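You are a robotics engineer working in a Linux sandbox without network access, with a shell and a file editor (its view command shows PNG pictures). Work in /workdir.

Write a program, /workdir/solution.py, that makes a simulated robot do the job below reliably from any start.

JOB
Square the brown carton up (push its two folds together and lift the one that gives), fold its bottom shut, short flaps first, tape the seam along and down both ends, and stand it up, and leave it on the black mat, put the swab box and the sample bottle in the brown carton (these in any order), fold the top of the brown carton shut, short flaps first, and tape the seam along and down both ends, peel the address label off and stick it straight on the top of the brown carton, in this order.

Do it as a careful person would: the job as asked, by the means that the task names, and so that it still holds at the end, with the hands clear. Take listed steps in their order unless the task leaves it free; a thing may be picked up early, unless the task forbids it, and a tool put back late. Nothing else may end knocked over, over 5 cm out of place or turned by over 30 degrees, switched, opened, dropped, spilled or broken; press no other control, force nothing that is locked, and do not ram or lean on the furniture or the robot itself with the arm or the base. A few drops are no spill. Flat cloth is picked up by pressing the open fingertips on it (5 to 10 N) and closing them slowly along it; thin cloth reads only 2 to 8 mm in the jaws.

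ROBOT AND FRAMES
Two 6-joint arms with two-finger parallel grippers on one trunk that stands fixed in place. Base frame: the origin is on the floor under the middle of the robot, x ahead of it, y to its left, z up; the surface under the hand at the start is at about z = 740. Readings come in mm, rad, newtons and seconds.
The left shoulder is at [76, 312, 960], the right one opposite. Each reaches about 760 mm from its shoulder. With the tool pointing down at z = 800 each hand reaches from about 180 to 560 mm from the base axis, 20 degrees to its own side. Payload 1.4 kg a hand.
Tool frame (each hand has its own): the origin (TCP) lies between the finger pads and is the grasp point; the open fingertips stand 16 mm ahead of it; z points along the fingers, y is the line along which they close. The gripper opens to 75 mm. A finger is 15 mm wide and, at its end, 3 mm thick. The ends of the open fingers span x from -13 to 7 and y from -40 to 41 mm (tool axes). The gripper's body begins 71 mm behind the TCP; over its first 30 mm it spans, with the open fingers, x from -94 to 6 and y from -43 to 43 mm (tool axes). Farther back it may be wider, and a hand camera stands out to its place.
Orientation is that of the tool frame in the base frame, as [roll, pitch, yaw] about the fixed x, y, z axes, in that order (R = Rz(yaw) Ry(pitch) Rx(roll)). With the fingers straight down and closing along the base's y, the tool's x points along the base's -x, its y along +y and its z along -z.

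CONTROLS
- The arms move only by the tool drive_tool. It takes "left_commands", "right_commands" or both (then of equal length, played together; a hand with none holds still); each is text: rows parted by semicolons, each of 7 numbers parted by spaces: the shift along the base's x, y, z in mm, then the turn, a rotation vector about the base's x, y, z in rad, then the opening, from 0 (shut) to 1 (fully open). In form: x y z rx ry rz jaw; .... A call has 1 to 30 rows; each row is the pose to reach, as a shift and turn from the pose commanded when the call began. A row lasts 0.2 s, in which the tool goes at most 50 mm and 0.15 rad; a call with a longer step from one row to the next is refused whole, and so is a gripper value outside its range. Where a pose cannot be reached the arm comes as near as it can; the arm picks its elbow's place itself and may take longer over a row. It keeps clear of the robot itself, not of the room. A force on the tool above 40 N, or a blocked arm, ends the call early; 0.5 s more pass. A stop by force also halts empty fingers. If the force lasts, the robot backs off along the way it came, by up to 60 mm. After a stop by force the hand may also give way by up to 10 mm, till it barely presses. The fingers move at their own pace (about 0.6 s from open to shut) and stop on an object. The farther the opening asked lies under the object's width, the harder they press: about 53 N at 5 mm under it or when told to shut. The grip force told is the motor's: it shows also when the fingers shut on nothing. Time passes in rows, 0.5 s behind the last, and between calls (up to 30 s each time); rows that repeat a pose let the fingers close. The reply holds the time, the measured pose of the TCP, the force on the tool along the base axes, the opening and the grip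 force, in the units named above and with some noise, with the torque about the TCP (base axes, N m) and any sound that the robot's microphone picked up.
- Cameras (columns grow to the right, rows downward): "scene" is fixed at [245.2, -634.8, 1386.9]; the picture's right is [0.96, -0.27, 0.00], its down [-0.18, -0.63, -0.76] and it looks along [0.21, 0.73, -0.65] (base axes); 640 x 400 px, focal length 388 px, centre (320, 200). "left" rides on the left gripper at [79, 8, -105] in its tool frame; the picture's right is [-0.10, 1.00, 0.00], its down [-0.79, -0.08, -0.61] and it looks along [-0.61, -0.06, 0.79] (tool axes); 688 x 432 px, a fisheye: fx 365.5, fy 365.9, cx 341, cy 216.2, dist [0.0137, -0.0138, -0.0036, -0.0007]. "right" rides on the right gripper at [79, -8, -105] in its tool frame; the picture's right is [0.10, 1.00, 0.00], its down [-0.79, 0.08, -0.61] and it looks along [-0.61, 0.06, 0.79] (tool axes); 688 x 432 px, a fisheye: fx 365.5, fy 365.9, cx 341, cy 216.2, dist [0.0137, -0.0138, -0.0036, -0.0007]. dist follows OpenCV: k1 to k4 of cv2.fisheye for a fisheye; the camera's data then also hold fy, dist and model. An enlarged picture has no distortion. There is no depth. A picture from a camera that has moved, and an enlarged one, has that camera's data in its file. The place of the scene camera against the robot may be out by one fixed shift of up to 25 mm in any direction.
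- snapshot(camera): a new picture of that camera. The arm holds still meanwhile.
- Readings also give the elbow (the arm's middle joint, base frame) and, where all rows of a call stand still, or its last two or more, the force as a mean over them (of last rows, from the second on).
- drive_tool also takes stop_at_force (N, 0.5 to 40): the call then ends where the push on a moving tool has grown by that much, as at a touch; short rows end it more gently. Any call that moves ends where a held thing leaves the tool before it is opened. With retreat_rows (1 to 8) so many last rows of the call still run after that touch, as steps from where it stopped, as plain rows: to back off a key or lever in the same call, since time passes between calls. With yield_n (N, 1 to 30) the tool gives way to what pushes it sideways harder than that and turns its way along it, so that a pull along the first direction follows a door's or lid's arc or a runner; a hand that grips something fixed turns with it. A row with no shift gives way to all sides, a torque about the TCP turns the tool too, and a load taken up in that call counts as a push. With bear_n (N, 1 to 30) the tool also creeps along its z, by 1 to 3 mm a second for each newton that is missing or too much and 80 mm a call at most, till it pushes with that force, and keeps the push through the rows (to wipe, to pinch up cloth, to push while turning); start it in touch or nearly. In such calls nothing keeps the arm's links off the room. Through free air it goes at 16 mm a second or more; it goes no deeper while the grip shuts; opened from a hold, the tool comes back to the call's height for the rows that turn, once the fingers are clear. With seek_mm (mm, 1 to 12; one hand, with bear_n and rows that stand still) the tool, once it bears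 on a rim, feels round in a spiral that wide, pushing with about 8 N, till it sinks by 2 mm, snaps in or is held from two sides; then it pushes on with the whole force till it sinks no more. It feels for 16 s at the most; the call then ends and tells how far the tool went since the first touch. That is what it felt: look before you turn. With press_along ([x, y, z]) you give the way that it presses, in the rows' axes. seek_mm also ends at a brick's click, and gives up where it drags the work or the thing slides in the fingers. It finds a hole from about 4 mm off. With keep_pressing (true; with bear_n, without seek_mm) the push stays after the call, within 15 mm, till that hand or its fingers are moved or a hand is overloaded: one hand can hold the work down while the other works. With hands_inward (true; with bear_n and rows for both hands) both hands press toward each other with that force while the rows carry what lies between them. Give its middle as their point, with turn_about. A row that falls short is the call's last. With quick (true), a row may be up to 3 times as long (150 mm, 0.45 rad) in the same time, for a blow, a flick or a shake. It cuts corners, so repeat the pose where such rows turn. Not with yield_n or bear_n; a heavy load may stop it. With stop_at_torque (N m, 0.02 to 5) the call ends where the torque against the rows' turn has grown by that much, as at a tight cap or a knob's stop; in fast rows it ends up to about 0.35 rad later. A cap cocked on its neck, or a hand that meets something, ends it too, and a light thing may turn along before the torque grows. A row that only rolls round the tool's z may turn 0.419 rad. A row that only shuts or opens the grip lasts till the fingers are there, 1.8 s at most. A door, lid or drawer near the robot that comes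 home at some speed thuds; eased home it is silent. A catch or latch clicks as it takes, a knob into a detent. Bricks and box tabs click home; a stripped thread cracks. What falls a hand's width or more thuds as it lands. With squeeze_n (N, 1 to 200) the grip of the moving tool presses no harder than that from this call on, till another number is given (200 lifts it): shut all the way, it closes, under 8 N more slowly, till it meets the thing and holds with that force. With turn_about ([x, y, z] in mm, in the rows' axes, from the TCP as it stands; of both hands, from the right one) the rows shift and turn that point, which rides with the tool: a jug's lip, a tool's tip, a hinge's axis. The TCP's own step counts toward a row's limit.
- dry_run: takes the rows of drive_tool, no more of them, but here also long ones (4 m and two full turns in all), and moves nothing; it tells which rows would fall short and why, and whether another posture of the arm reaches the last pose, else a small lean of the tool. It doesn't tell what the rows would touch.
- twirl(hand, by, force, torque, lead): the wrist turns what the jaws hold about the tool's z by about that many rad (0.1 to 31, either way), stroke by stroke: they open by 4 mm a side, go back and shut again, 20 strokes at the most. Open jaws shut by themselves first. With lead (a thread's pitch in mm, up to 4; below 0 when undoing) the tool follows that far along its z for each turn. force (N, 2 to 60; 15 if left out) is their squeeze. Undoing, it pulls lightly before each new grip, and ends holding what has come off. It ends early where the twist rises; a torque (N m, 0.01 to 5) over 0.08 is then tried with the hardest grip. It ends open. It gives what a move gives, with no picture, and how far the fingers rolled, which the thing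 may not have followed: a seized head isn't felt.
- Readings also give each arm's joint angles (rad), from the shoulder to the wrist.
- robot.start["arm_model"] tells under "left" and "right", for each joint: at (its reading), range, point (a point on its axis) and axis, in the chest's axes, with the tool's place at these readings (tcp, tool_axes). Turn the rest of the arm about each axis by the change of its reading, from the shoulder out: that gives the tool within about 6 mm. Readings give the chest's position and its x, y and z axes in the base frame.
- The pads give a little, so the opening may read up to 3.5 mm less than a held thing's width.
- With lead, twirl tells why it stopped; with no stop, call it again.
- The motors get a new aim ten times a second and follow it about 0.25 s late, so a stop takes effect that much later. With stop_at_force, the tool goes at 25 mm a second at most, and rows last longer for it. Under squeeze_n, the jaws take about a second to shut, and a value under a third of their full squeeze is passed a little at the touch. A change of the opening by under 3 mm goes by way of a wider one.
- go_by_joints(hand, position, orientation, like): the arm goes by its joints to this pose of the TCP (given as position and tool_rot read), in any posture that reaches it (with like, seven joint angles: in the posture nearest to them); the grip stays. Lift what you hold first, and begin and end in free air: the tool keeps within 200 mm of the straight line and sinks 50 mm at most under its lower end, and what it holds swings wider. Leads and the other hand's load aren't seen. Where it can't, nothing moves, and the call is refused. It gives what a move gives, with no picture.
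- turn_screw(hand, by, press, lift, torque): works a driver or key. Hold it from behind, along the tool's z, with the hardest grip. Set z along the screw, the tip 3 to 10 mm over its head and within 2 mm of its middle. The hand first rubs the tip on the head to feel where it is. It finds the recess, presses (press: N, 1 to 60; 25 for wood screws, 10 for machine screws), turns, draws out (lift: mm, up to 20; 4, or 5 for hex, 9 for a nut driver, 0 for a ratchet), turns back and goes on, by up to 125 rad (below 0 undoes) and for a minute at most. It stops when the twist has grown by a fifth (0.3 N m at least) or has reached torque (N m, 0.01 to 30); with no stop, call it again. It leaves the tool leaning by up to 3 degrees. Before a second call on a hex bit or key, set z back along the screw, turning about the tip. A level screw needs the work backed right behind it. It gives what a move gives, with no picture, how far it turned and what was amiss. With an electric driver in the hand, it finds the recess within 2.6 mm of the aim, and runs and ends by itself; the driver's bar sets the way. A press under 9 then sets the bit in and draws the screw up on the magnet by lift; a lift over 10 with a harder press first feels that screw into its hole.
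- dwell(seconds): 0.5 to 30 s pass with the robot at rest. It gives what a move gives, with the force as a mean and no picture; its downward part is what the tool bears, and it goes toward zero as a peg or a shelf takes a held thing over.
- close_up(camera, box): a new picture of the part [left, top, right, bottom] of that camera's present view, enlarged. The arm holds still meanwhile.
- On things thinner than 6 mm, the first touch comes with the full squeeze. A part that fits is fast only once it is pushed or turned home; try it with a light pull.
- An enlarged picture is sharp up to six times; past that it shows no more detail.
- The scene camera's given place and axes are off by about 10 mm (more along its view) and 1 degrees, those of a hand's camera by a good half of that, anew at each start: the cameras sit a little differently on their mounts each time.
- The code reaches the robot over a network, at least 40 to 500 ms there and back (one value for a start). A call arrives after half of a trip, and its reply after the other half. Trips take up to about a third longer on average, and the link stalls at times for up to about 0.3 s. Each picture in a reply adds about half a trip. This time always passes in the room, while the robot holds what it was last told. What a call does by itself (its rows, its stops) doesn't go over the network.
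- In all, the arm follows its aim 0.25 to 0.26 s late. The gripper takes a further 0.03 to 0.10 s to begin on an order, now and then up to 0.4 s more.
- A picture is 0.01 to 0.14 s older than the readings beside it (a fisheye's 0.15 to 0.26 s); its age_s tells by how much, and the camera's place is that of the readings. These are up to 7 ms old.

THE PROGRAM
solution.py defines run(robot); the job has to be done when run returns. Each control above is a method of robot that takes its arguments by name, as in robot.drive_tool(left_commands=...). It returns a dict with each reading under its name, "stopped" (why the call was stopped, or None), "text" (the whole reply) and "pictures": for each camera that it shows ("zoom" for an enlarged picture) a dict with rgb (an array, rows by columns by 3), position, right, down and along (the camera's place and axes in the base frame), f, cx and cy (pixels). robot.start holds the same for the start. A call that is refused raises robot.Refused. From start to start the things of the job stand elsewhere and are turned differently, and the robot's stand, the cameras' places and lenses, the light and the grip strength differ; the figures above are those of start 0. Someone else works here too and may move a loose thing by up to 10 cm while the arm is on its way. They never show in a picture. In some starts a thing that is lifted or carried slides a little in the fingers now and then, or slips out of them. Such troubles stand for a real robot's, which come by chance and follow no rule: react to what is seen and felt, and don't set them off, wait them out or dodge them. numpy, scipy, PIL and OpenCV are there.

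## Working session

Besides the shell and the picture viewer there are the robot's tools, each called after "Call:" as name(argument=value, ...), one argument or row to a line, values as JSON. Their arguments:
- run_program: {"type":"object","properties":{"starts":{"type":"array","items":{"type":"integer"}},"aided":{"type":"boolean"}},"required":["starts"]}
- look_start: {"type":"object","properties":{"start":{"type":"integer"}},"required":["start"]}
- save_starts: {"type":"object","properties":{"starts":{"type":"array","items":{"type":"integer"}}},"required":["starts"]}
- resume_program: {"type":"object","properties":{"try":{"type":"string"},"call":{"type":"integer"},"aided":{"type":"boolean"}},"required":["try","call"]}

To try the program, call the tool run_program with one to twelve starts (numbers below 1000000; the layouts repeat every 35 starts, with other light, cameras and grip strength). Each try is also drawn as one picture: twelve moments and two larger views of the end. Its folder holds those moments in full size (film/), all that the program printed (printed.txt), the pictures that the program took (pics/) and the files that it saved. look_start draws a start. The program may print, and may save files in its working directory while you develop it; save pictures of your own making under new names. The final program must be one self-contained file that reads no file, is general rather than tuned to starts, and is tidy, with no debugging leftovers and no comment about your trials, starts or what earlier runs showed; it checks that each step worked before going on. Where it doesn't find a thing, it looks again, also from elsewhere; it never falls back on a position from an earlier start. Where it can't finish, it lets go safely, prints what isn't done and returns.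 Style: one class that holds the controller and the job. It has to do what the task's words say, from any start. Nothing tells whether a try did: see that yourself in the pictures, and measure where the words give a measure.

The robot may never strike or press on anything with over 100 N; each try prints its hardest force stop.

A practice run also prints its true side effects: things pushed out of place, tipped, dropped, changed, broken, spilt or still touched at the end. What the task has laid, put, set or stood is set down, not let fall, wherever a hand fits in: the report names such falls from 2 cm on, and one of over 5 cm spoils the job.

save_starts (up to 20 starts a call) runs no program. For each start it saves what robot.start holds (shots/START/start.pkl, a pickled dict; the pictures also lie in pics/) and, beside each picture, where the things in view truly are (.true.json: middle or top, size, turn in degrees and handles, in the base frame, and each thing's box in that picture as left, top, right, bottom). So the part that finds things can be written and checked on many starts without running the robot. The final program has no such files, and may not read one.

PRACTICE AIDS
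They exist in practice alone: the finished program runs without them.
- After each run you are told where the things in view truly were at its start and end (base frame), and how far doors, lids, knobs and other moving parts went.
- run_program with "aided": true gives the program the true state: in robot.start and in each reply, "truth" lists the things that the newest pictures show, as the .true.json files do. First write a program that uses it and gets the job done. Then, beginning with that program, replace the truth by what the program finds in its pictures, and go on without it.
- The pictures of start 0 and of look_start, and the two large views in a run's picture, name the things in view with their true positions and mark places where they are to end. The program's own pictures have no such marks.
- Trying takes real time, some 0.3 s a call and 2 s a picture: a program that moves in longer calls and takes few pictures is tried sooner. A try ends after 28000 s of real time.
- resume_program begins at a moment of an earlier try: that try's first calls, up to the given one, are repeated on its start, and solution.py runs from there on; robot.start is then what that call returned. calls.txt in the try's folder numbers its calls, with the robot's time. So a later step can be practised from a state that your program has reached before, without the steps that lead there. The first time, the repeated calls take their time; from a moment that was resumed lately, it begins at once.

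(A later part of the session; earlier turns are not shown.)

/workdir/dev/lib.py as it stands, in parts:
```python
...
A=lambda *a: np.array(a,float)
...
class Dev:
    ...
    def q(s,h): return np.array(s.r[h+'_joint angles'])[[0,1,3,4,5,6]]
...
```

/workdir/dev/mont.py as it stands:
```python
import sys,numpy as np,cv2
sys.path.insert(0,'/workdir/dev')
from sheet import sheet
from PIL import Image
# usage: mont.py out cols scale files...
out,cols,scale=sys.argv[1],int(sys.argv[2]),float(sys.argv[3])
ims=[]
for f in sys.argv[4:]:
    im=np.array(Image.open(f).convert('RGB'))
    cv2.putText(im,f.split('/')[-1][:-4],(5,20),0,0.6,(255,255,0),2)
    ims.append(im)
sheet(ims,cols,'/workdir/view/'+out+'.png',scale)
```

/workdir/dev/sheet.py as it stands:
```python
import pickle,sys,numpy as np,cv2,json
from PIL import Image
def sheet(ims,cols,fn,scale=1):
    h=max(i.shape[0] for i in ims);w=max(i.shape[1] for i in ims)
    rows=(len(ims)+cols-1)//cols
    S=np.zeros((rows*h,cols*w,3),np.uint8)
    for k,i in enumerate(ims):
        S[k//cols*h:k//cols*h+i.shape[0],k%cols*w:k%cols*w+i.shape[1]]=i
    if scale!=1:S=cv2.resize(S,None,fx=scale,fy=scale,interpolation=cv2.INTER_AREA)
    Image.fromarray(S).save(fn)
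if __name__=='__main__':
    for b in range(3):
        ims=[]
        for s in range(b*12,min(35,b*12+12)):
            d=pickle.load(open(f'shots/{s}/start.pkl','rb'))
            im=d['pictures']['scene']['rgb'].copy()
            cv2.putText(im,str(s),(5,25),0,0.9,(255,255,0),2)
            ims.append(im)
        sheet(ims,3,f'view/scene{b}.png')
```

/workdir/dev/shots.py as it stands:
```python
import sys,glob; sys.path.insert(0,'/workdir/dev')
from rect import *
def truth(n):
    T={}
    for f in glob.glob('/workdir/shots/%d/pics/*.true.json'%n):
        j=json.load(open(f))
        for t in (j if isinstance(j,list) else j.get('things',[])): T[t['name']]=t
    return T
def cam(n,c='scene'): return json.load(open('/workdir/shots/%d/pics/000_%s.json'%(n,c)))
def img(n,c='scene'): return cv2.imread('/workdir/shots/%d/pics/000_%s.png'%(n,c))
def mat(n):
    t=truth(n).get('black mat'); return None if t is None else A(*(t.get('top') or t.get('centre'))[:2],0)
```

View /workdir/view/a.png

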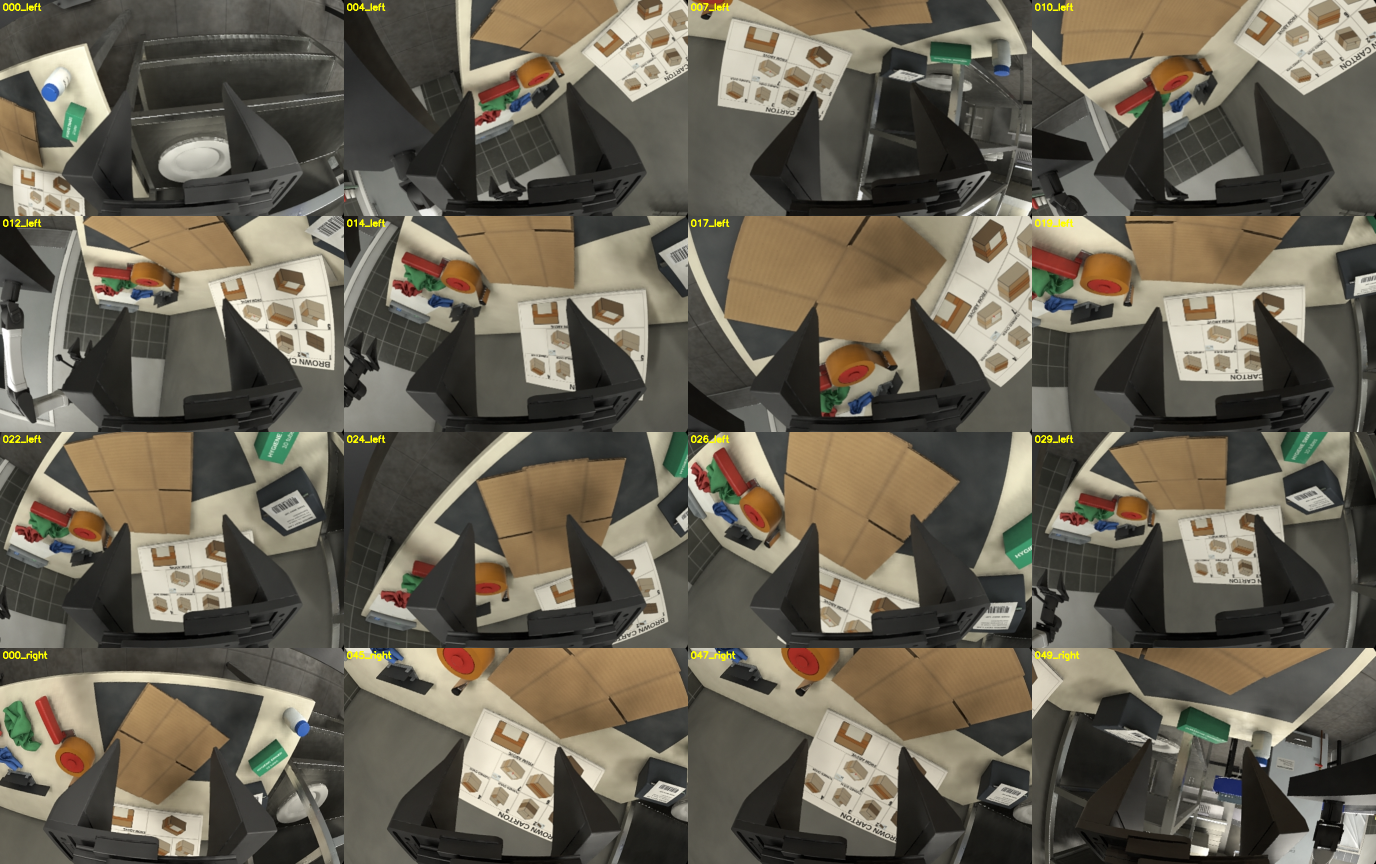

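```bash
cd /workdir; python3 dev/mont.py a 6 0.4 $(for i in $(seq 0 34); do echo shots/$i/pics/000_right.png; done)
python3 - <<'E'
import pickle,numpy as np
np.set_printoptions(precision=2,suppress=True,linewidth=200)
for n in range(0,35,3):
    S=pickle.load(open('shots/%d/start.pkl'%n,'rb'))
    for h in('left','right'):
        p=S['pictures'][h]
        from scipy.spatial.transform import Rotation as Rot
        R=Rot.from_euler('xyz',S[h+'_tool_rot']).as_matrix()
        print(n,h,R.T@(np.array(p['position'])-S[h+'_position']),(R.T@np.c_[p['right'],p['down'],p['along']]).T.round(3).tolist(),p['f'],p['cx'],p['cy'],p['dist'])
E
```

```text
0 left [  79.2     8.82 -104.57] [[-0.098, 0.995, -0.002], [-0.786, -0.079, -0.614], [-0.611, -0.059, 0.789]] 365.5 341.0 216.2 [ 0.01 -0.01 -0.   -0.  ]
0 right [  78.96   -8.54 -105.64] [[0.096, 0.995, -0.0], [-0.787, 0.076, -0.613], [-0.61, 0.059, 0.79]] 365.5 341.0 216.2 [ 0.01 -0.01 -0.   -0.  ]
3 left [  80.31    6.54 -104.69] [[-0.098, 0.995, -0.0], [-0.788, -0.078, -0.611], [-0.608, -0.059, 0.791]] 365.5 341.0 216.2 [ 0.01 -0.01 -0.   -0.  ]
3 right [  78.42   -7.   -105.37] [[0.098, 0.995, -0.0], [-0.787, 0.077, -0.612], [-0.609, 0.06, 0.791]] 365.5 341.0 216.2 [ 0.01 -0.01 -0.   -0.  ]
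6 left [  78.02    6.8  -104.78] [[-0.096, 0.995, -0.001], [-0.787, -0.077, -0.612], [-0.609, -0.059, 0.791]] 365.5 341.0 216.2 [ 0.01 -0.01 -0.   -0.  ]
6 right [  80.02   -7.09 -105.75] [[0.099, 0.995, -0.0], [-0.787, 0.078, -0.612], [-0.609, 0.061, 0.791]] 365.5 341.0 216.2 [ 0.01 -0.01 -0.   -0.  ]
9 left [  80.18    8.29 -104.45] [[-0.099, 0.995, -0.0], [-0.787, -0.078, -0.612], [-0.609, -0.06, 0.791]] 365.5 341.0 216.2 [ 0.01 -0.01 -0.   -0.  ]
9 right [  78.31   -8.66 -105.71] [[0.096, 0.995, -0.001], [-0.787, 0.076, -0.612], [-0.609, 0.059, 0.791]] 365.5 341.0 216.2 [ 0.01 -0.01 -0.   -0.  ]
12 left [  78.7     6.44 -104.78] [[-0.097, 0.995, 0.001], [-0.786, -0.076, -0.614], [-0.611, -0.06, 0.79]] 365.5 341.0 216.2 [ 0.01 -0.01 -0.   -0.  ]
12 right [  80.     -6.37 -105.42] [[0.097, 0.995, 0.001], [-0.786, 0.077, -0.613], [-0.61, 0.059, 0.79]] 365.5 341.0 216.2 [ 0.01 -0.01 -0.   -0.  ]
15 left [  79.1     9.16 -104.49] [[-0.099, 0.995, 0.002], [-0.787, -0.077, -0.612], [-0.609, -0.062, 0.791]] 365.5 341.0 216.2 [ 0.01 -0.01 -0.   -0.  ]
15 right [  79.29   -9.07 -105.79] [[0.096, 0.995, 0.002], [-0.787, 0.077, -0.611], [-0.609, 0.057, 0.791]] 365.5 341.0 216.2 [ 0.01 -0.01 -0.   -0.  ]
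18 left [  78.67    8.73 -104.9 ] [[-0.096, 0.995, -0.001], [-0.786, -0.076, -0.613], [-0.61, -0.058, 0.79]] 365.5 341.0 216.2 [ 0.01 -0.01 -0.   -0.  ]
18 right [  79.57   -8.35 -105.53] [[0.1, 0.995, 0.001], [-0.786, 0.08, -0.613], [-0.61, 0.06, 0.79]] 365.5 341.0 216.2 [ 0.01 -0.01 -0.   -0.  ]
21 left [  78.99    6.36 -104.88] [[-0.099, 0.995, 0.0], [-0.788, -0.078, -0.611], [-0.608, -0.061, 0.792]] 365.5 341.0 216.2 [ 0.01 -0.01 -0.   -0.  ]
21 right [  79.31   -6.68 -105.85] [[0.096, 0.995, -0.0], [-0.787, 0.076, -0.612], [-0.609, 0.059, 0.791]] 365.5 341.0 216.2 [ 0.01 -0.01 -0.   -0.  ]
24 left [  83.11    8.8  -102.93] [[-0.097, 0.995, -0.001], [-0.787, -0.078, -0.613], [-0.61, -0.059, 0.79]] 365.5 341.0 216.2 [ 0.01 -0.01 -0.   -0.  ]
24 right [  80.8    -8.8  -104.06] [[0.099, 0.995, -0.0], [-0.787, 0.078, -0.612], [-0.609, 0.06, 0.791]] 365.5 341.0 216.2 [ 0.01 -0.01 -0.   -0.  ]
27 left [  78.92    8.45 -104.86] [[-0.097, 0.995, -0.0], [-0.787, -0.077, -0.612], [-0.609, -0.059, 0.791]] 365.5 341.0 216.2 [ 0.01 -0.01 -0.   -0.  ]
27 right [  79.71   -8.42 -105.38] [[0.098, 0.995, -0.001], [-0.787, 0.077, -0.612], [-0.609, 0.06, 0.791]] 365.5 341.0 216.2 [ 0.01 -0.01 -0.   -0.  ]
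30 left [  77.98    8.68 -104.67] [[-0.098, 0.995, -0.001], [-0.787, -0.078, -0.612], [-0.609, -0.059, 0.791]] 365.5 341.0 216.2 [ 0.01 -0.01 -0.   -0.  ]
30 right [  80.11   -8.38 -105.66] [[0.098, 0.995, -0.0], [-0.787, 0.077, -0.612], [-0.609, 0.06, 0.791]] 365.5 341.0 216.2 [ 0.01 -0.01 -0.   -0.  ]
33 left [  78.5     9.02 -104.67] [[-0.096, 0.995, 0.002], [-0.787, -0.075, -0.612], [-0.609, -0.06, 0.791]] 365.5 341.0 216.2 [ 0.01 -0.01 -0.   -0.  ]
33 right [  79.51   -8.58 -105.64] [[0.098, 0.995, 0.002], [-0.787, 0.079, -0.612], [-0.609, 0.058, 0.791]] 365.5 341.0 216.2 [ 0.01 -0.01 -0.   -0.  ]
```

View /workdir/view/a.png

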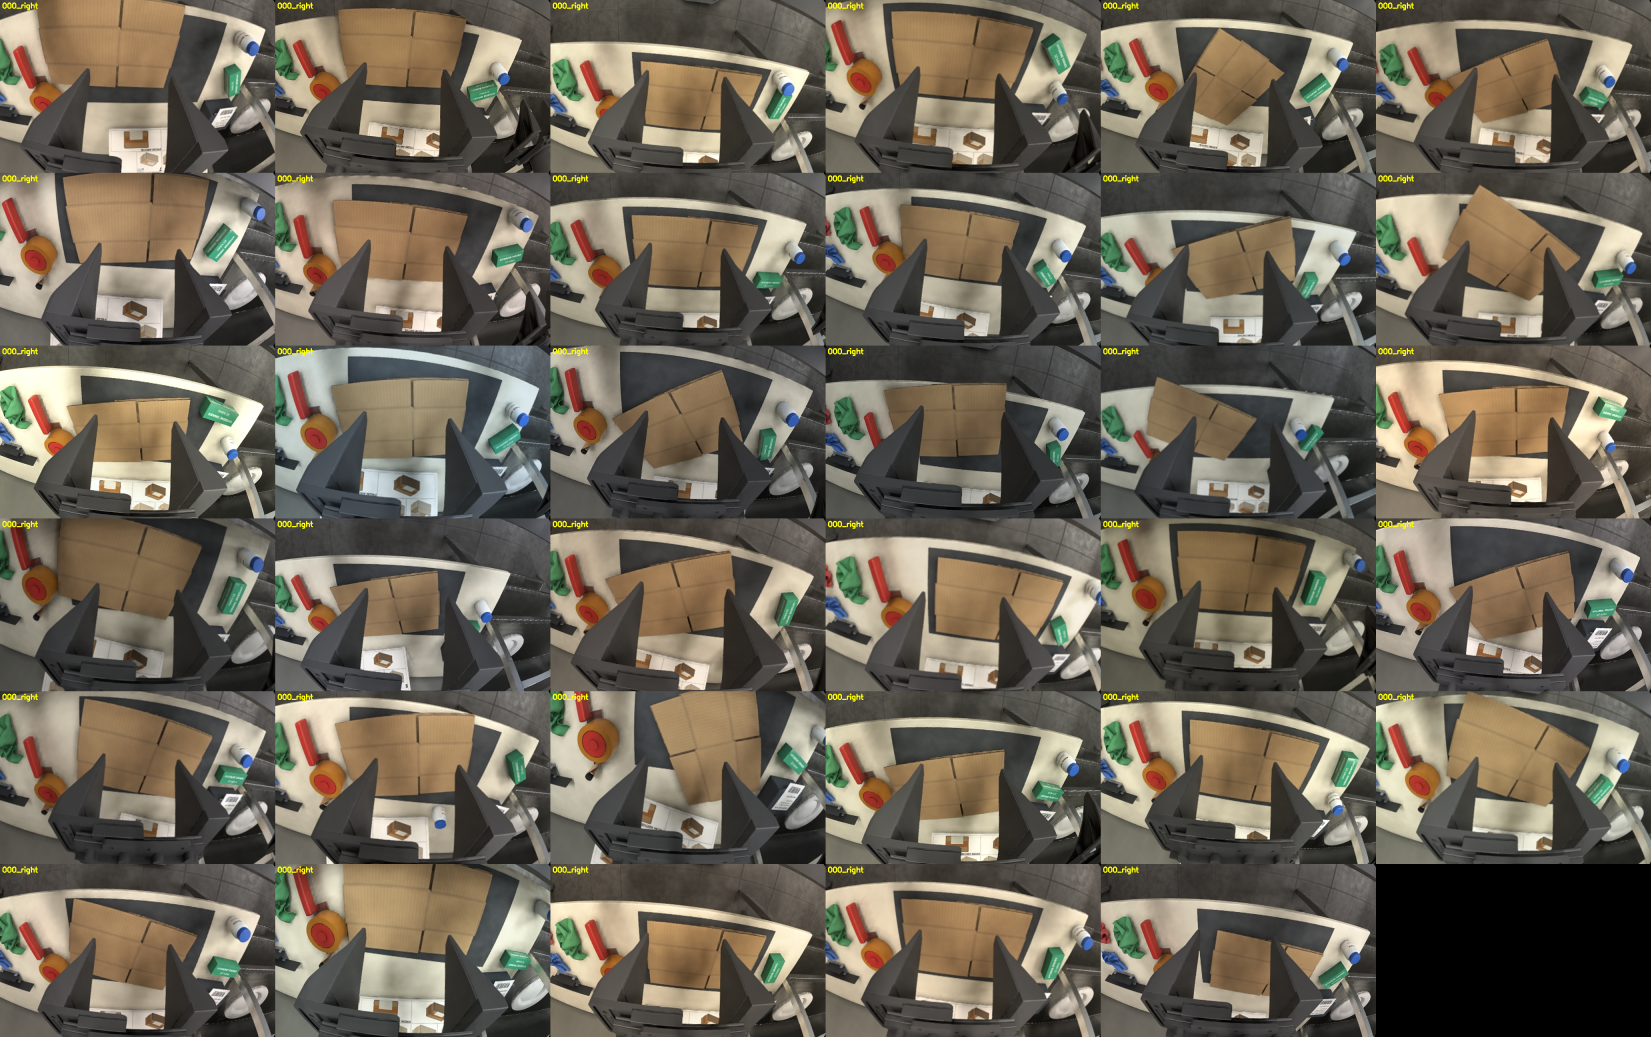

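```bash
cd /workdir; python3 - <<'E'
import sys; sys.path.insert(0,'dev')
from shots import *
import collections
D=collections.defaultdict(list)
for n in range(35):
    M=mat(n)
    if M is None: continue
    for k,t in truth(n).items():
        if k.startswith('brown carton '): continue
        c=t.get('centre') or t.get('top')
        if c is None: continue
        D[k].append(np.r_[np.array(c)-M,t.get('size',[0,0,0])[:3] if len(t.get('size',[]))==3 else [0,0,0],t.get('yaw',0)])
for k,v in D.items():
    v=np.array(v); print(k,len(v),v.min(0),v.max(0))
print(truth(3)['red tape gun']); print(truth(3)['address label']); print(truth(3)['swab box']); print(truth(3)['sample bottle']); print(truth(3)['brown carton'])
E
grep -h "commanded pose now\|stopped\|Stopped" runs/*/printed.txt runs/*/log.txt 2>/dev/null | cut -c1-420 | sort | uniq | head -8; ls runs/047_start3; head -c 1500 runs/047_start3/calls.txt
```

```text
brown carton 32 [ -65.  -53.  744.  200.  101.    4. -118.] [ 39.  80. 744. 200. 101.   4.  26.]
black mat 35 [  0.   0. 742.   0.   0.   0. -90.] [  0.   0. 742.   0.   0.   0. -90.]
swab box 35 [-116.  177.  760.  105.   45.   40. -179.] [ 85. 315. 762. 105.  45.  40. 166.]
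sample bottle 35 [-136.   94.  777.   46.   46.   74. -179.] [192. 338. 777.  46.  46.  74. 128.]
address label 35 [ 103.  248.  815.   76.  114.    0. -110.] [191. 289. 815.  76. 114.   0. -69.]
red tape gun 17 [  23. -333.  769.  307.  125.   58.    0.] [ 110. -293.  769.  307.  125.   58.   14.]
label feeder 9 [ 129.  256.  777.  120.  118.   75. -105.] [217. 282. 777. 120. 118.  75. -73.]
    if r['stopped']=='reach' and getattr(s,'strict',1): raise RuntimeError('reach')
   STOPPED stopped in row 14 (left hand): the force on the tool changed by as much as was asked; the commanded pose now lies on the row's line, as far along as the tool got
   STOPPED stopped in row 9 (right hand): the force on the tool changed by as much as was asked; the commanded pose now lies on the row's line, as far along as the tool got
   [10] stopped in row 25 (right hand): the arm was blocked; the commanded pose is now the measured one
   [11] stopped in row 2 (left hand): the force on the tool passed its limit at 42 N (the readings are from after the stop); the commanded pose is now the measured one
   [12] stopped in row 17 (left hand): the force on the tool passed its limit at 42 N (the readings are from after the stop); the commanded pose is now the measured one
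   [211] stopped in row 5 (left hand): the force on the tool passed its limit at 54 N (the readings are from after the stop); the commanded pose is now the measured one
   [212] stopped in row 4 (left hand): the force on the tool passed its limit at 51 N (the readings are from after the stop); the commanded pose is now the measured one
calls.txt
data.pkl
film
film.png
loaded.pkl
log.txt
pics
printed.txt
solution.py
1 2.4 s drive_tool
2 3.9 s drive_tool
3 5.5 s drive_tool
4 7.0 s drive_tool
5 8.5 s drive_tool
6 10.1 s drive_tool
7 11.6 s drive_tool
8 13.1 s drive_tool
9 15.2 s drive_tool
10 16.9 s drive_tool
11 18.8 s drive_tool
12 20.3 s drive_tool
13 21.9 s drive_tool
14 23.4 s drive_tool
15 25.0 s drive_tool
16 26.8 s drive_tool
17 28.5 s drive_tool
18 30.2 s drive_tool
19 30.4 s close_up
20 31.7 s drive_tool
21 33.4 s drive_tool
22 34.8 s drive_tool
23 36.5 s drive_tool
24 38.2 s drive_tool
25 40.0 s drive_tool
26 41.7 s drive_tool
27 42.0 s close_up
28 43.8 s drive_tool
29 45.6 s drive_tool
30 47.3 s drive_tool
31 49.1 s drive_tool
32 50.4 s drive_tool
33 51.8 s drive_tool
34 53.3 s drive_tool
35 55.4 s drive_tool
36 66.2 s dwell
37 96.9 s dwell
38 96.4 s close_up
39 99.3 s drive_tool
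40 105.1 s drive_tool
41 105.2 s close_up
42 108.1 s drive_tool
43 111.1 s drive_tool
44 111.2 s close_up
45 113.5 s drive_tool
46 115.6 s drive_tool
47 115.8 s close_up
48 117.7 s drive_tool
49 119.3 s drive_tool
50 121.4 s drive_tool
51 123.4 s drive_tool
52 125.3 s drive_tool
53 128.7 s drive_tool
54 132.7 s drive_tool
55 134.6 s drive_tool
56 138.2 s drive_tool
57 138.1 s close_up
58 148.9 s dwell
59 152.5 s drive_tool
60 156.1 s drive_tool
61 159.6 s drive_tool
62 170.3 s dwell
63 173.9 s drive_tool
64 177.4 s drive_tool
65 198.2 s dwell
66 201.7 s drive_tool
67 205.7 s drive_tool
68 209.7 s drive_tool
69 213.8 s drive_tool
70 218.0 s drive_tool
71 222.1 s drive_tool
72 232.9 s dwell
73 237.1 s drTraceback (most recent call last):
  File "<stdin>", line 15, in <module>
KeyError: 'red tape gun'
```

```bash
cd /workdir; python3 - <<'E'
import pickle,sys; sys.path.insert(0,'dev')
from lib import *
for f in ('runs/050_start4/cal.pkl','runs/050_start9/cal.pkl','runs/050_start14/cal.pkl'):
    D=pickle.load(open(f,'rb')); M=A(*D['T']['black mat']['top'][:2],0)
    for k,t in D['T'].items():
        if not k.startswith('brown carton '): print(k,{a:(np.array(b)-M if a in('centre','top') else b) for a,b in t.items() if a not in('name','box')})
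    print()
E
mkdir -p src; cat > /tmp/col.py <<'E'
import sys; sys.path.insert(0,'/workdir/dev')
from lib import *
out=[]
for n in range(35):
    S=pickle.load(open('/workdir/shots/%d/start.pkl'%n,'rb'))
    im=cv2.GaussianBlur(S['pictures']['right']['rgb'].astype('f4'),(0,0),1)+2
    L=np.log(im); a=L[...,0]-L[...,1]; b=L[...,1]-L[...,2]; l=L.mean(2)
    br=(a+b>.4)&(a+b<1.1)&(a>.1)&(b>.1)&(l>4)
    tb=(l>np.percentile(l,80))&(np.abs(a)<.2)&(np.abs(b)<.25)
    fg=np.zeros_like(tb); fg[300:380,150:220]=1; fg[300:380,470:520]=1
    f=lambda m:'%5.2f %5.2f %3.0f'%(np.median(a[m]),np.median(b[m]),np.exp(np.median(l[m])))
    print(n,'carton',f(br),'| table',f(tb),'| finger',f(fg),'| gr',f((a<-.4)&(l>3.7)&(b>0)),'| bl',f((b<-.4)&(l>3.7)),'| red',f((a>.8)&(b<.3)&(l>3.7)),'| roll',f((a>.3)&(b>.7)&(l>3.5)))
E
python3 /tmp/col.py 2>/dev/null
```

```text
brown carton {'centre': array([  0., -17., 744.]), 'size': [200.0, 101.0, 4.0], 'yaw': -32.0, 'tilt': 0, 'foot_top_z': [742.0, 745.0]}
black mat {'top': array([  0.,   0., 742.]), 'size': [390.0, 290.0], 'yaw': -90.0}
swab box {'centre': array([ 22., 265., 760.]), 'size': [105.0, 45.0, 40.0], 'yaw': 145.0, 'tilt': 0, 'foot_top_z': [740.0, 780.0]}
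sample bottle {'centre': array([-110.,  288.,  777.]), 'size': [46.0, 46.0, 74.0], 'yaw': 128.0, 'tilt': 0, 'foot_top_z': [740.0, 814.0]}
address label {'centre': array([175., 250., 815.]), 'size': [76.0, 114.0, 0.0], 'yaw': -69.0, 'tilt': 0, 'foot_top_z': [814.0, 816.0]}
red tape gun {'centre': array([  23., -293.,  769.]), 'size': [307.0, 125.0, 58.0], 'yaw': 10.0, 'tilt': 0, 'foot_top_z': [740.0, 798.0], 'handles': [[370.0, -377.0, 769.0]]}
red cloth {'centre': array([ -58., -662.,  757.]), 'corners': [[358.0, -656.0, 741.0], [297.0, -740.0, 761.0], [405.0, -763.0, 771.0], [436.0, -654.0, 751.0]], 'top_z': 789.0}
green tea towel {'centre': array([ -27., -476.,  757.]), 'corners': [[466.0, -452.0, 751.0], [319.0, -493.0, 748.0], [387.0, -610.0, 745.0], [502.0, -510.0, 744.0]], 'top_z': 798.0}
blue cloth {'centre': array([  99., -639.,  757.]), 'corners': [[582.0, -616.0, 743.0], [493.0, -665.0, 741.0], [499.0, -765.0, 750.0], [606.0, -679.0, 748.0]], 'top_z': 790.0}
short divider {'centre': array([ 198., -620.,  771.]), 'size': [158.0, 3.0, 50.0], 'yaw': -90.0, 'tilt': 0, 'foot_top_z': [746.0, 796.0]}
label feeder {'centre': array([199., 260., 777.]), 'size': [120.0, 118.0, 75.0], 'yaw': -69.0, 'tilt': 0, 'foot_top_z': [740.0, 815.0]}

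brown carton {'centre': array([  2.,  11., 744.]), 'size': [200.0, 101.0, 4.0], 'yaw': -91.0, 'tilt': 0, 'foot_top_z': [742.0, 745.0]}
black mat {'top': array([  0.,   0., 742.]), 'size': [390.0, 290.0], 'yaw': -90.0}
swab box {'centre': array([ 43., 270., 760.]), 'size': [105.0, 45.0, 40.0], 'yaw': -127.0, 'tilt': 0, 'foot_top_z': [740.0, 780.0]}
sample bottle {'centre': array([-69., 270., 777.]), 'size': [46.0, 46.0, 74.0], 'yaw': 110.0, 'tilt': 0, 'foot_top_z': [740.0, 814.0]}
address label {'centre': array([155., 275., 815.]), 'size': [76.0, 114.0, 0.0], 'yaw': -90.0, 'tilt': 0, 'foot_top_z': [814.0, 816.0]}
red tape gun {'centre': array([  29., -298.,  769.]), 'size': [307.0, 125.0, 58.0], 'yaw': 11.0, 'tilt': 0, 'foot_top_z': [740.0, 798.0], 'handles': [[375.0, -384.0, 769.0]]}
green tea towel {'centre': array([ -27., -476.,  757.]), 'corners': [[466.0, -452.0, 751.0], [319.0, -493.0, 748.0], [387.0, -610.0, 745.0], [502.0, -510.0, 744.0]], 'top_z': 798.0}
red cloth {'centre': array([ -58., -662.,  757.]), 'corners': [[358.0, -656.0, 741.0], [297.0, -740.0, 761.0], [405.0, -763.0, 771.0], [436.0, -654.0, 751.0]], 'top_z': 789.0}
blue cloth {'centre': array([  99., -639.,  757.]), 'corners': [[582.0, -616.0, 743.0], [493.0, -665.0, 741.0], [499.0, -765.0, 750.0], [606.0, -679.0, 748.0]], 'top_z': 790.0}
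short divider {'centre': array([ 198., -620.,  771.]), 'size': [158.0, 3.0, 50.0], 'yaw': -90.0, 'tilt': 0, 'foot_top_z': [746.0, 796.0]}
label feeder {'centre': array([181., 275., 777.]), 'size': [120.0, 118.0, 75.0], 'yaw': -90.0, 'tilt': 0, 'foot_top_z': [740.0, 815.0]}

brown carton {'centre': array([ 22.,  38., 744.]), 'size': [200.0, 101.0, 4.0], 'yaw': -57.0, 'tilt': 0, 'foot_top_z': [742.0, 745.0]}
black mat {'top': array([  0.,   0., 742.]), 'size': [390.0, 290.0], 'yaw': -90.0}
swab box {'centre': array([ 57., 267., 760.]), 'size': [105.0, 45.0, 40.0], 'yaw': 22.0, 'tilt': 0, 'foot_top_z': [740.0, 780.0]}
sample bottle {'centre': array([-75., 264., 777.]), 'size': [46.0, 46.0, 74.0], 'yaw': 122.0, 'tilt': 0, 'foot_top_z': [740.0, 814.0]}
address label {'centre': array([165., 279., 815.]), 'size': [76.0, 114.0, 0.0], 'yaw': -90.0, 'tilt': 0, 'foot_top_z': [814.0, 816.0]}
label feeder {'centre': array([191., 279., 777.]), 'size': [120.0, 118.0, 75.0], 'yaw': -90.0, 'tilt': 0, 'foot_top_z': [740.0, 815.0]}
red tape gun {'centre': array([  43., -319.,  769.]), 'size': [307.0, 125.0, 58.0], 'yaw': 4.0, 'tilt': 0, 'foot_top_z': [740.0, 798.0], 'handles': [[336.0, -393.0, 769.0]]}
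green tea towel {'centre': array([ -27., -476.,  757.]), 'corners': [[416.0, -452.0, 751.0], [269.0, -493.0, 748.0], [337.0, -610.0, 745.0], [452.0, -510.0, 744.0]], 'top_z': 798.0}
red cloth {'centre': array([ -58., -662.,  757.]), 'corners': [[308.0, -656.0, 741.0], [247.0, -740.0, 761.0], [355.0, -763.0, 771.0], [386.0, -654.0, 751.0]], 'top_z': 789.0}
blue cloth {'centre': array([  99., -639.,  757.]), 'corners': [[532.0, -616.0, 743.0], [443.0, -665.0, 741.0], [449.0, -765.0, 750.0], [556.0, -679.0, 748.0]], 'top_z': 790.0}

0 carton  0.24  0.36 125 | table  0.07  0.13 197 | finger  0.05  0.05  64 | gr -0.53  0.40  99 | bl -0.36 -0.52 109 | red  1.10  0.20  76 | roll  0.48  0.88  87
1 carton  0.25  0.40 113 | table  0.07  0.17 177 | finger  0.05  0.07  65 | gr -0.53  0.44  92 | bl -0.47 -0.52  98 | red  1.09  0.24  68 | roll  0.47  0.87  81
2 carton  0.23  0.39 122 | table  0.05  0.16 199 | finger  0.03  0.07  69 | gr -0.54  0.43 104 | bl -0.39 -0.48 107 | red  1.03  0.23  77 | roll  0.46  0.90  88
3 carton  0.23  0.39 110 | table  0.06  0.16 176 | finger  0.04  0.08  60 | gr -0.63  0.34 102 | bl -0.51 -0.55  88 | red  1.11  0.23  69 | roll  0.46  0.90  82
4 carton  0.22  0.38 109 | table  0.04  0.15 187 | finger  0.02  0.06  63 | gr -0.57  0.42  90 | bl -0.40 -0.49  95 | red  1.09  0.22  71 | roll  0.45  0.90  81
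5 carton  0.26  0.40 105 | table  0.07  0.17 173 | finger  0.06  0.09  55 | gr -0.54  0.44  87 | bl -0.37 -0.47  86 | red  1.10  0.24  63 | roll  0.49  0.93  72
6 carton  0.22  0.31 122 | table  0.05  0.09 193 | finger  0.03 -0.01  68 | gr -0.64  0.25 119 | bl -0.28 -0.46 144 | red  1.10  0.14  74 | roll  0.46  0.83  87
7 carton  0.26  0.34 118 | table  0.08  0.12 176 | finger  0.06  0.02  65 | gr -0.54  0.38  94 | bl -0.29 -0.48 133 | red  1.14  0.18  68 | roll  0.49  0.83  80
8 carton  0.22  0.36 107 | table  0.04  0.13 176 | finger  0.01  0.03  65 | gr -0.58  0.40  88 | bl -0.41 -0.51  95 | red  1.09  0.20  63 | roll  0.45  0.86  74
9 carton  0.21  0.34 108 | table  0.03  0.11 180 | finger  0.01  0.03  48 | gr -0.58  0.39  88 | bl -0.42 -0.52  87 | red  1.07  0.17  66 | roll  0.44  0.91  76
10 carton  0.18  0.33 109 | table  0.00  0.10 181 | finger -0.01  0.01  65 | gr -0.60  0.37  93 | bl -0.43 -0.53  95 | red  1.00  0.16  72 | roll  0.42  0.81  72
11 carton  0.24  0.37 115 | table  0.06  0.15 196 | finger  0.04  0.06  61 | gr -0.55  0.42  94 | bl -0.38 -0.48 101 | red  1.05  0.21  78 | roll  0.46  0.73  48
12 carton  0.20  0.39 129 | table  0.01  0.12 237 | finger  0.01  0.07  66 | gr -0.54  0.41 120 | bl -0.43 -0.49 112 | red  1.00  0.24  96 | roll  0.41  0.87 108
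13 carton  0.30  0.59  85 | table -0.06  0.02 201 | finger -0.10 -0.06  61 | gr -0.70  0.21  91 | bl -0.63 -0.63 115 | red  1.01  0.06  77 | roll  0.33  0.82  90
14 carton  0.21  0.31 101 | table  0.03  0.09 158 | finger -0.00 -0.02  53 | gr -0.59  0.35  82 | bl -0.54 -0.62  94 | red  1.10  0.14  62 | roll  0.44  0.81  71
15 carton  0.19  0.32  93 | table  0.01  0.09 150 | finger -0.01  0.01  36 | gr -0.61  0.37  77 | bl -0.44 -0.54  79 | red  1.02  0.15  61 | roll   nan   nan nan
16 carton  0.17  0.31 100 | table -0.00  0.08 166 | finger -0.04 -0.02  59 | gr -0.63  0.34  83 | bl -0.47 -0.56  76 | red  1.00  0.14  67 | roll  0.42  0.76  49
17 carton  0.27  0.42 120 | table  0.09  0.18 210 | finger  0.08  0.09  68 | gr -0.49  0.45 108 | bl -0.43 -0.51 113 | red  1.13  0.26  81 | roll  0.49  0.89  94
18 carton  0.20  0.33  94 | table  0.03  0.10 139 | finger  0.00  0.01  38 | gr -0.60  0.28  74 | bl -0.38 -0.54 101 | red  1.16  0.16  50 | roll  0.45  0.96  59
19 carton  0.20  0.29 109 | table  0.02  0.07 192 | finger -0.01 -0.02  55 | gr -0.57  0.34  95 | bl -0.45 -0.57  97 | red  1.04  0.11  76 | roll  0.42  0.79  90
20 carton  0.26  0.37 110 | table  0.08  0.14 174 | finger  0.08  0.09  45 | gr -0.53  0.42  90 | bl -0.32 -0.42  96 | red  1.13  0.22  62 | roll  0.49  0.86  76
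21 carton  0.22  0.35 121 | table  0.05  0.12 202 | finger  0.04  0.05  67 | gr -0.55  0.40  97 | bl -0.36 -0.47  87 | red  1.06  0.19  75 | roll  0.46  0.87  82
22 carton  0.22  0.41  91 | table  0.04  0.18 146 | finger  0.01  0.08  51 | gr -0.59  0.45  82 | bl -0.42 -0.48  99 | red  1.15  0.26  53 | roll  0.45  0.95  67
23 carton  0.24  0.31 109 | table  0.05  0.09 184 | finger  0.03 -0.02  70 | gr -0.56  0.35  95 | bl -0.43 -0.59 102 | red  1.12  0.14  70 | roll  0.46  0.81  83
24 carton  0.23  0.33 105 | table  0.05  0.11 161 | finger  0.02  0.01  49 | gr -0.58  0.38  82 | bl -0.47 -0.58 113 | red  1.14  0.17  61 | roll  0.46  0.85  68
25 carton  0.22  0.34 121 | table  0.05  0.12 206 | finger  0.04  0.05  49 | gr -0.55  0.39  91 | bl -0.53 -0.61  84 | red  1.11  0.18  80 | roll  0.45  0.87  95
26 carton  0.19  0.32 126 | table  0.02  0.10 184 | finger  0.00  0.00  52 | gr -0.59  0.37  94 | bl -0.38 -0.47  57 | red  1.14  0.15  72 | roll  0.43  0.89  75
27 carton  0.21  0.38 114 | table  0.03  0.15 193 | finger  0.02  0.07  64 | gr -0.56  0.42  99 | bl -0.48 -0.53 108 | red  1.07  0.22  71 | roll  0.45  0.90  80
28 carton  0.21  0.38 115 | table  0.04  0.15 199 | finger  0.01  0.05  63 | gr -0.56  0.42 102 | bl -0.39 -0.47 102 | red  1.08  0.22  78 | roll  0.44  0.86  88
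29 carton  0.18  0.37 131 | table  0.02  0.14 200 | finger -0.00  0.06  60 | gr -0.56  0.40 104 | bl -0.55 -0.56 115 | red  1.04  0.20  80 | roll  0.41  0.87  91
30 carton  0.24  0.34 113 | table  0.06  0.12 190 | finger  0.04  0.01  65 | gr -0.56  0.38 100 | bl -0.37 -0.51 108 | red  1.05  0.17  76 | roll  0.46  0.81  88
31 carton  0.17  0.33 124 | table  0.00  0.11 203 | finger -0.01  0.05  62 | gr -0.60  0.38  94 | bl -0.39 -0.46  54 | red  1.08  0.17  68 | roll  0.41  0.91  89
32 carton  0.26  0.41 113 | table  0.08  0.17 199 | finger  0.07  0.08  69 | gr -0.50  0.44 105 | bl -0.33 -0.44  85 | red  1.07  0.25  75 | roll  0.49  0.92  84
33 carton  0.25  0.38 115 | table  0.08  0.15 200 | finger  0.05  0.05  78 | gr -0.53  0.42  92 | bl -0.37 -0.48 102 | red  1.08  0.22  76 | roll  0.47  0.85  92
34 carton  0.24  0.34  98 | table  0.06  0.11 181 | finger  0.03  0.01  65 | gr -0.55  0.38  89 | bl -0.37 -0.51  92 | red  1.03  0.17  72 | roll  0.47  0.85  75
```

```bash
cd /workdir; df -h . | tail -1; du -sh runs; cat > /tmp/f.py <<'E'
import sys; sys.path.insert(0,'/workdir/dev')
from lib import *
ims=[]
for s in (4,9,14):
    D=pickle.load(open('/workdir/runs/050_start%d/cal.pkl'%s,'rb'))
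    P=[e['pic'] for e in D['data'] if e['h']=='left'][:8]
    p=P[0]; K=np.array([[p['f'],0,p['cx']],[0,p['fy'],p['cy']],[0,0,1]]); N=np.array([[340,0,500],[0,340,310],[0,0,1.]])
    m=cv2.fisheye.initUndistortRectifyMap(K,np.array(p['dist']),np.eye(3),N,(1000,620),cv2.CV_32FC1)
    mx=cv2.remap(np.max([q['rgb'] for q in P],0),*m,1)
    C=Rot.from_matrix(np.c_[A(-.098,.995,0),A(-.787,-.078,-.612),A(-.609,-.06,.791)]).as_matrix()
    big=cv2.resize(mx[230:430,330:650],None,fx=2.2,fy=2.2,interpolation=cv2.INTER_CUBIC)
    for pt in [(8,39,16),(8,-39,16),(8,37.5,-10),(8,-37.5,-10),(-5,37.5,16),(-5,-37.5,16)]:
        x=(A(*pt)-A(79.3,7.8,-105.2))@C; u=(x[:2]/x[2]*340+(500,310)-(330,230))*2.2
        cv2.circle(big,(int(u[0]),int(u[1])),2,(255,0,0),-1)
    ims.append(big)
ims.append(cv2.resize(mx,(704,440)))
cv2.imwrite('/workdir/view/a.png',np.vstack([np.hstack(ims[:2]),np.hstack(ims[2:])])[...,::-1])
E
python3 /tmp/f.py
```

```text
/dev/vda        252G  2.1G   80G   3% /
552M	runs
```

View /workdir/view/a.png

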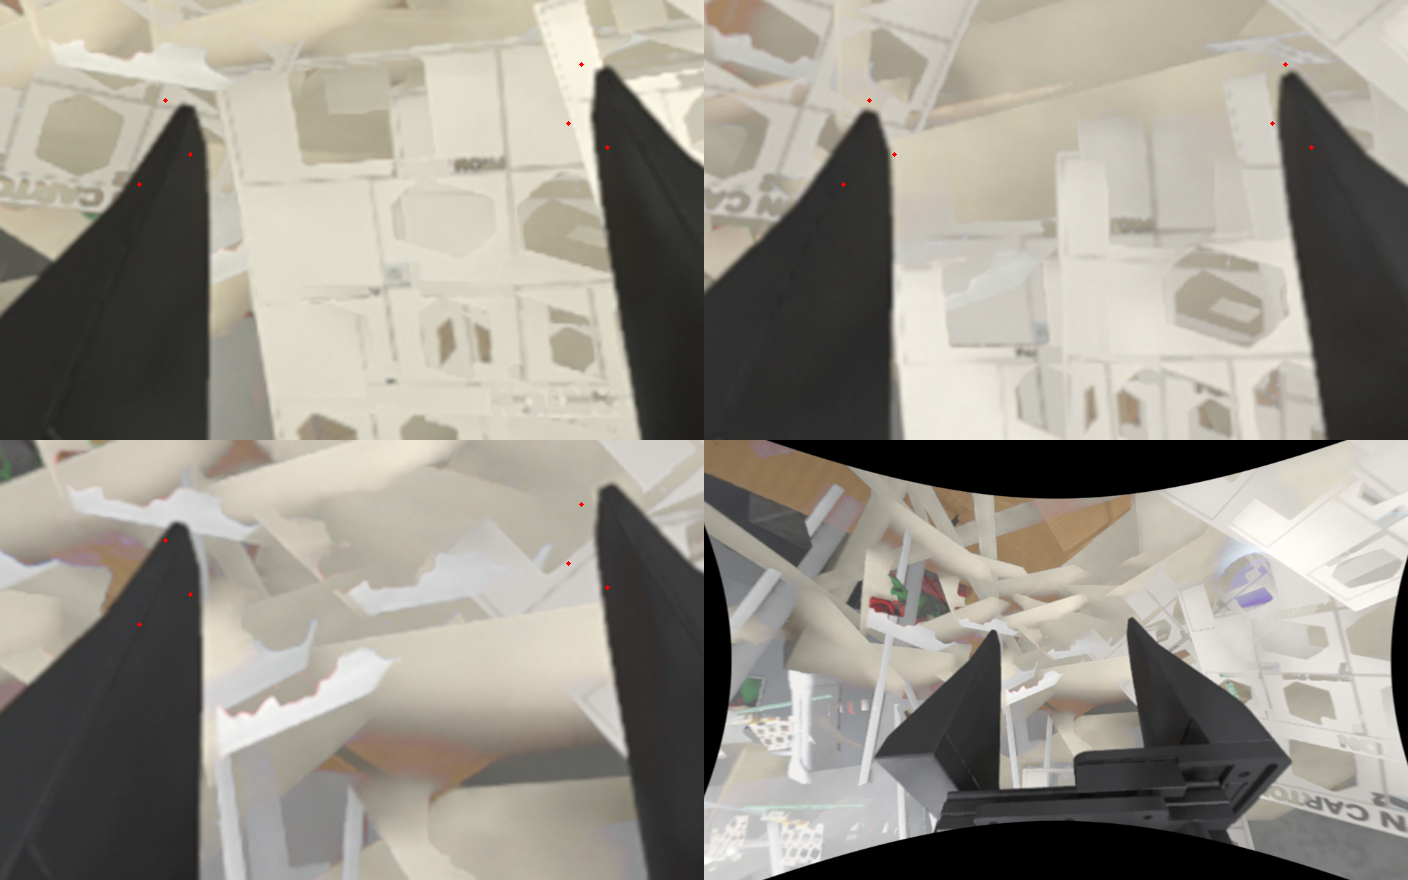

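```bash
cd /workdir; cat > /tmp/f.py <<'E'
import sys; sys.path.insert(0,'/workdir/dev')
from vis import *
for s in (4,9):
    D=pickle.load(open('/workdir/runs/050_start%d/cal.pkl'%s,'rb'))
    for e in D['data'][:10]+D['data'][16:18]:
        im=cv2.GaussianBlur(e['pic']['rgb'].astype('f4'),(0,0),1)+2
        L=np.log(im); a=L[...,0]-L[...,1]; b=L[...,1]-L[...,2]; l=L.mean(2)
        br=(a+b>.4)&(a+b<.9)&(a>.1)&(b>.1)&(l>3.8)
        tb=(l>4.7)&(np.abs(a-.04)<.06)&(np.abs(b-.14)<.05)
        fg=np.zeros_like(tb); fg[300:380,170:240]=1; fg[300:380,470:520]=1
        f=lambda m:'%5.2f %5.2f %3.0f (%2d%%)'%(np.median(a[m]),np.median(b[m]),np.exp(np.median(l[m])),m.mean()*100)
        print(s,e['h'][0],'carton',f(br),'| table',f(tb),'| finger',f(fg),'mean %.0f p90 %.0f p97 %.0f'%(im.mean(),*np.exp(np.percentile(l,[90,97]))))
E
python3 /tmp/f.py 2>/dev/null
```

```text
4 l carton  0.21  0.37 119 ( 9%) | table  0.04  0.14 173 ( 7%) | finger  0.01  0.08  34 ( 3%) mean 89 p90 174 p97 220
4 l carton  0.21  0.37 106 ( 7%) | table  0.03  0.15 159 (11%) | finger  0.03  0.10  30 ( 3%) mean 90 p90 177 p97 203
4 l carton  0.20  0.37 121 (14%) | table  0.04  0.15 168 (10%) | finger  0.02  0.10  33 ( 3%) mean 99 p90 184 p97 215
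4 l carton  0.20  0.37 127 (10%) | table  0.04  0.15 180 (12%) | finger  0.01  0.09  35 ( 3%) mean 113 p90 197 p97 228
4 l carton  0.21  0.37 115 (11%) | table  0.04  0.15 157 (17%) | finger  0.02  0.09  35 ( 3%) mean 101 p90 177 p97 205
4 l carton  0.21  0.37 111 (31%) | table  0.04  0.15 159 (12%) | finger  0.03  0.11  31 ( 3%) mean 102 p90 187 p97 211
4 l carton  0.21  0.37 112 (14%) | table  0.04  0.15 165 (17%) | finger  0.03  0.11  31 ( 3%) mean 102 p90 193 p97 217
4 l carton  0.20  0.37 120 (15%) | table  0.04  0.15 159 (16%) | finger  0.01  0.08  36 ( 3%) mean 99 p90 176 p97 210
4 l carton  0.21  0.37 103 (16%) | table  0.04  0.15 160 (15%) | finger  0.02  0.07  46 ( 3%) mean 87 p90 164 p97 199
4 l carton  0.20  0.37 122 (24%) | table  0.03  0.15 171 (15%) | finger  0.03  0.11  38 ( 3%) mean 101 p90 176 p97 211
4 r carton  0.23  0.38 112 (19%) | table  0.05  0.16 177 (23%) | finger  0.06  0.12  39 ( 3%) mean 109 p90 194 p97 224
4 r carton  0.23  0.38  97 (19%) | table  0.05  0.16 157 (23%) | finger  0.06  0.13  33 ( 3%) mean 95 p90 169 p97 196
9 l carton  0.21  0.33 113 (12%) | table  0.04  0.11 168 ( 9%) | finger  0.02  0.05  33 ( 3%) mean 92 p90 178 p97 212
9 l carton  0.21  0.33  99 ( 5%) | table  0.04  0.11 162 (12%) | finger  0.02  0.02  37 ( 3%) mean 93 p90 179 p97 208
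9 l carton  0.20  0.33 114 (17%) | table  0.04  0.11 160 (12%) | finger  0.03  0.06  31 ( 3%) mean 101 p90 180 p97 204
9 l carton  0.21  0.33 105 (10%) | table  0.04  0.12 150 (12%) | finger  0.01  0.05  31 ( 3%) mean 95 p90 163 p97 191
9 l carton  0.20  0.33 114 (12%) | table  0.04  0.12 158 (18%) | finger  0.02  0.04  35 ( 3%) mean 103 p90 175 p97 204
9 l carton  0.21  0.33 104 (30%) | table  0.04  0.12 141 (17%) | finger  0.04  0.08  31 ( 3%) mean 100 p90 171 p97 191
9 l carton  0.21  0.34 104 (17%) | table  0.04  0.12 145 (16%) | finger  0.04  0.08  26 ( 3%) mean 91 p90 163 p97 195
9 l carton  0.20  0.33 121 (16%) | table  0.04  0.12 165 (16%) | finger  0.01  0.04  42 ( 3%) mean 103 p90 185 p97 219
9 l carton  0.21  0.33 104 (19%) | table  0.04  0.11 164 (16%) | finger  0.02  0.03  50 ( 3%) mean 92 p90 168 p97 199
9 l carton  0.21  0.33 104 (26%) | table  0.04  0.11 152 (17%) | finger  0.03  0.06  33 ( 3%) mean 92 p90 157 p97 175
9 r carton  0.21  0.34 103 (18%) | table  0.04  0.12 150 (19%) | finger  0.02  0.06  37 ( 3%) mean 100 p90 168 p97 200
9 r carton  0.21  0.34  95 (19%) | table  0.04  0.12 139 (18%) | finger  0.02  0.06  33 ( 3%) mean 92 p90 155 p97 186
```

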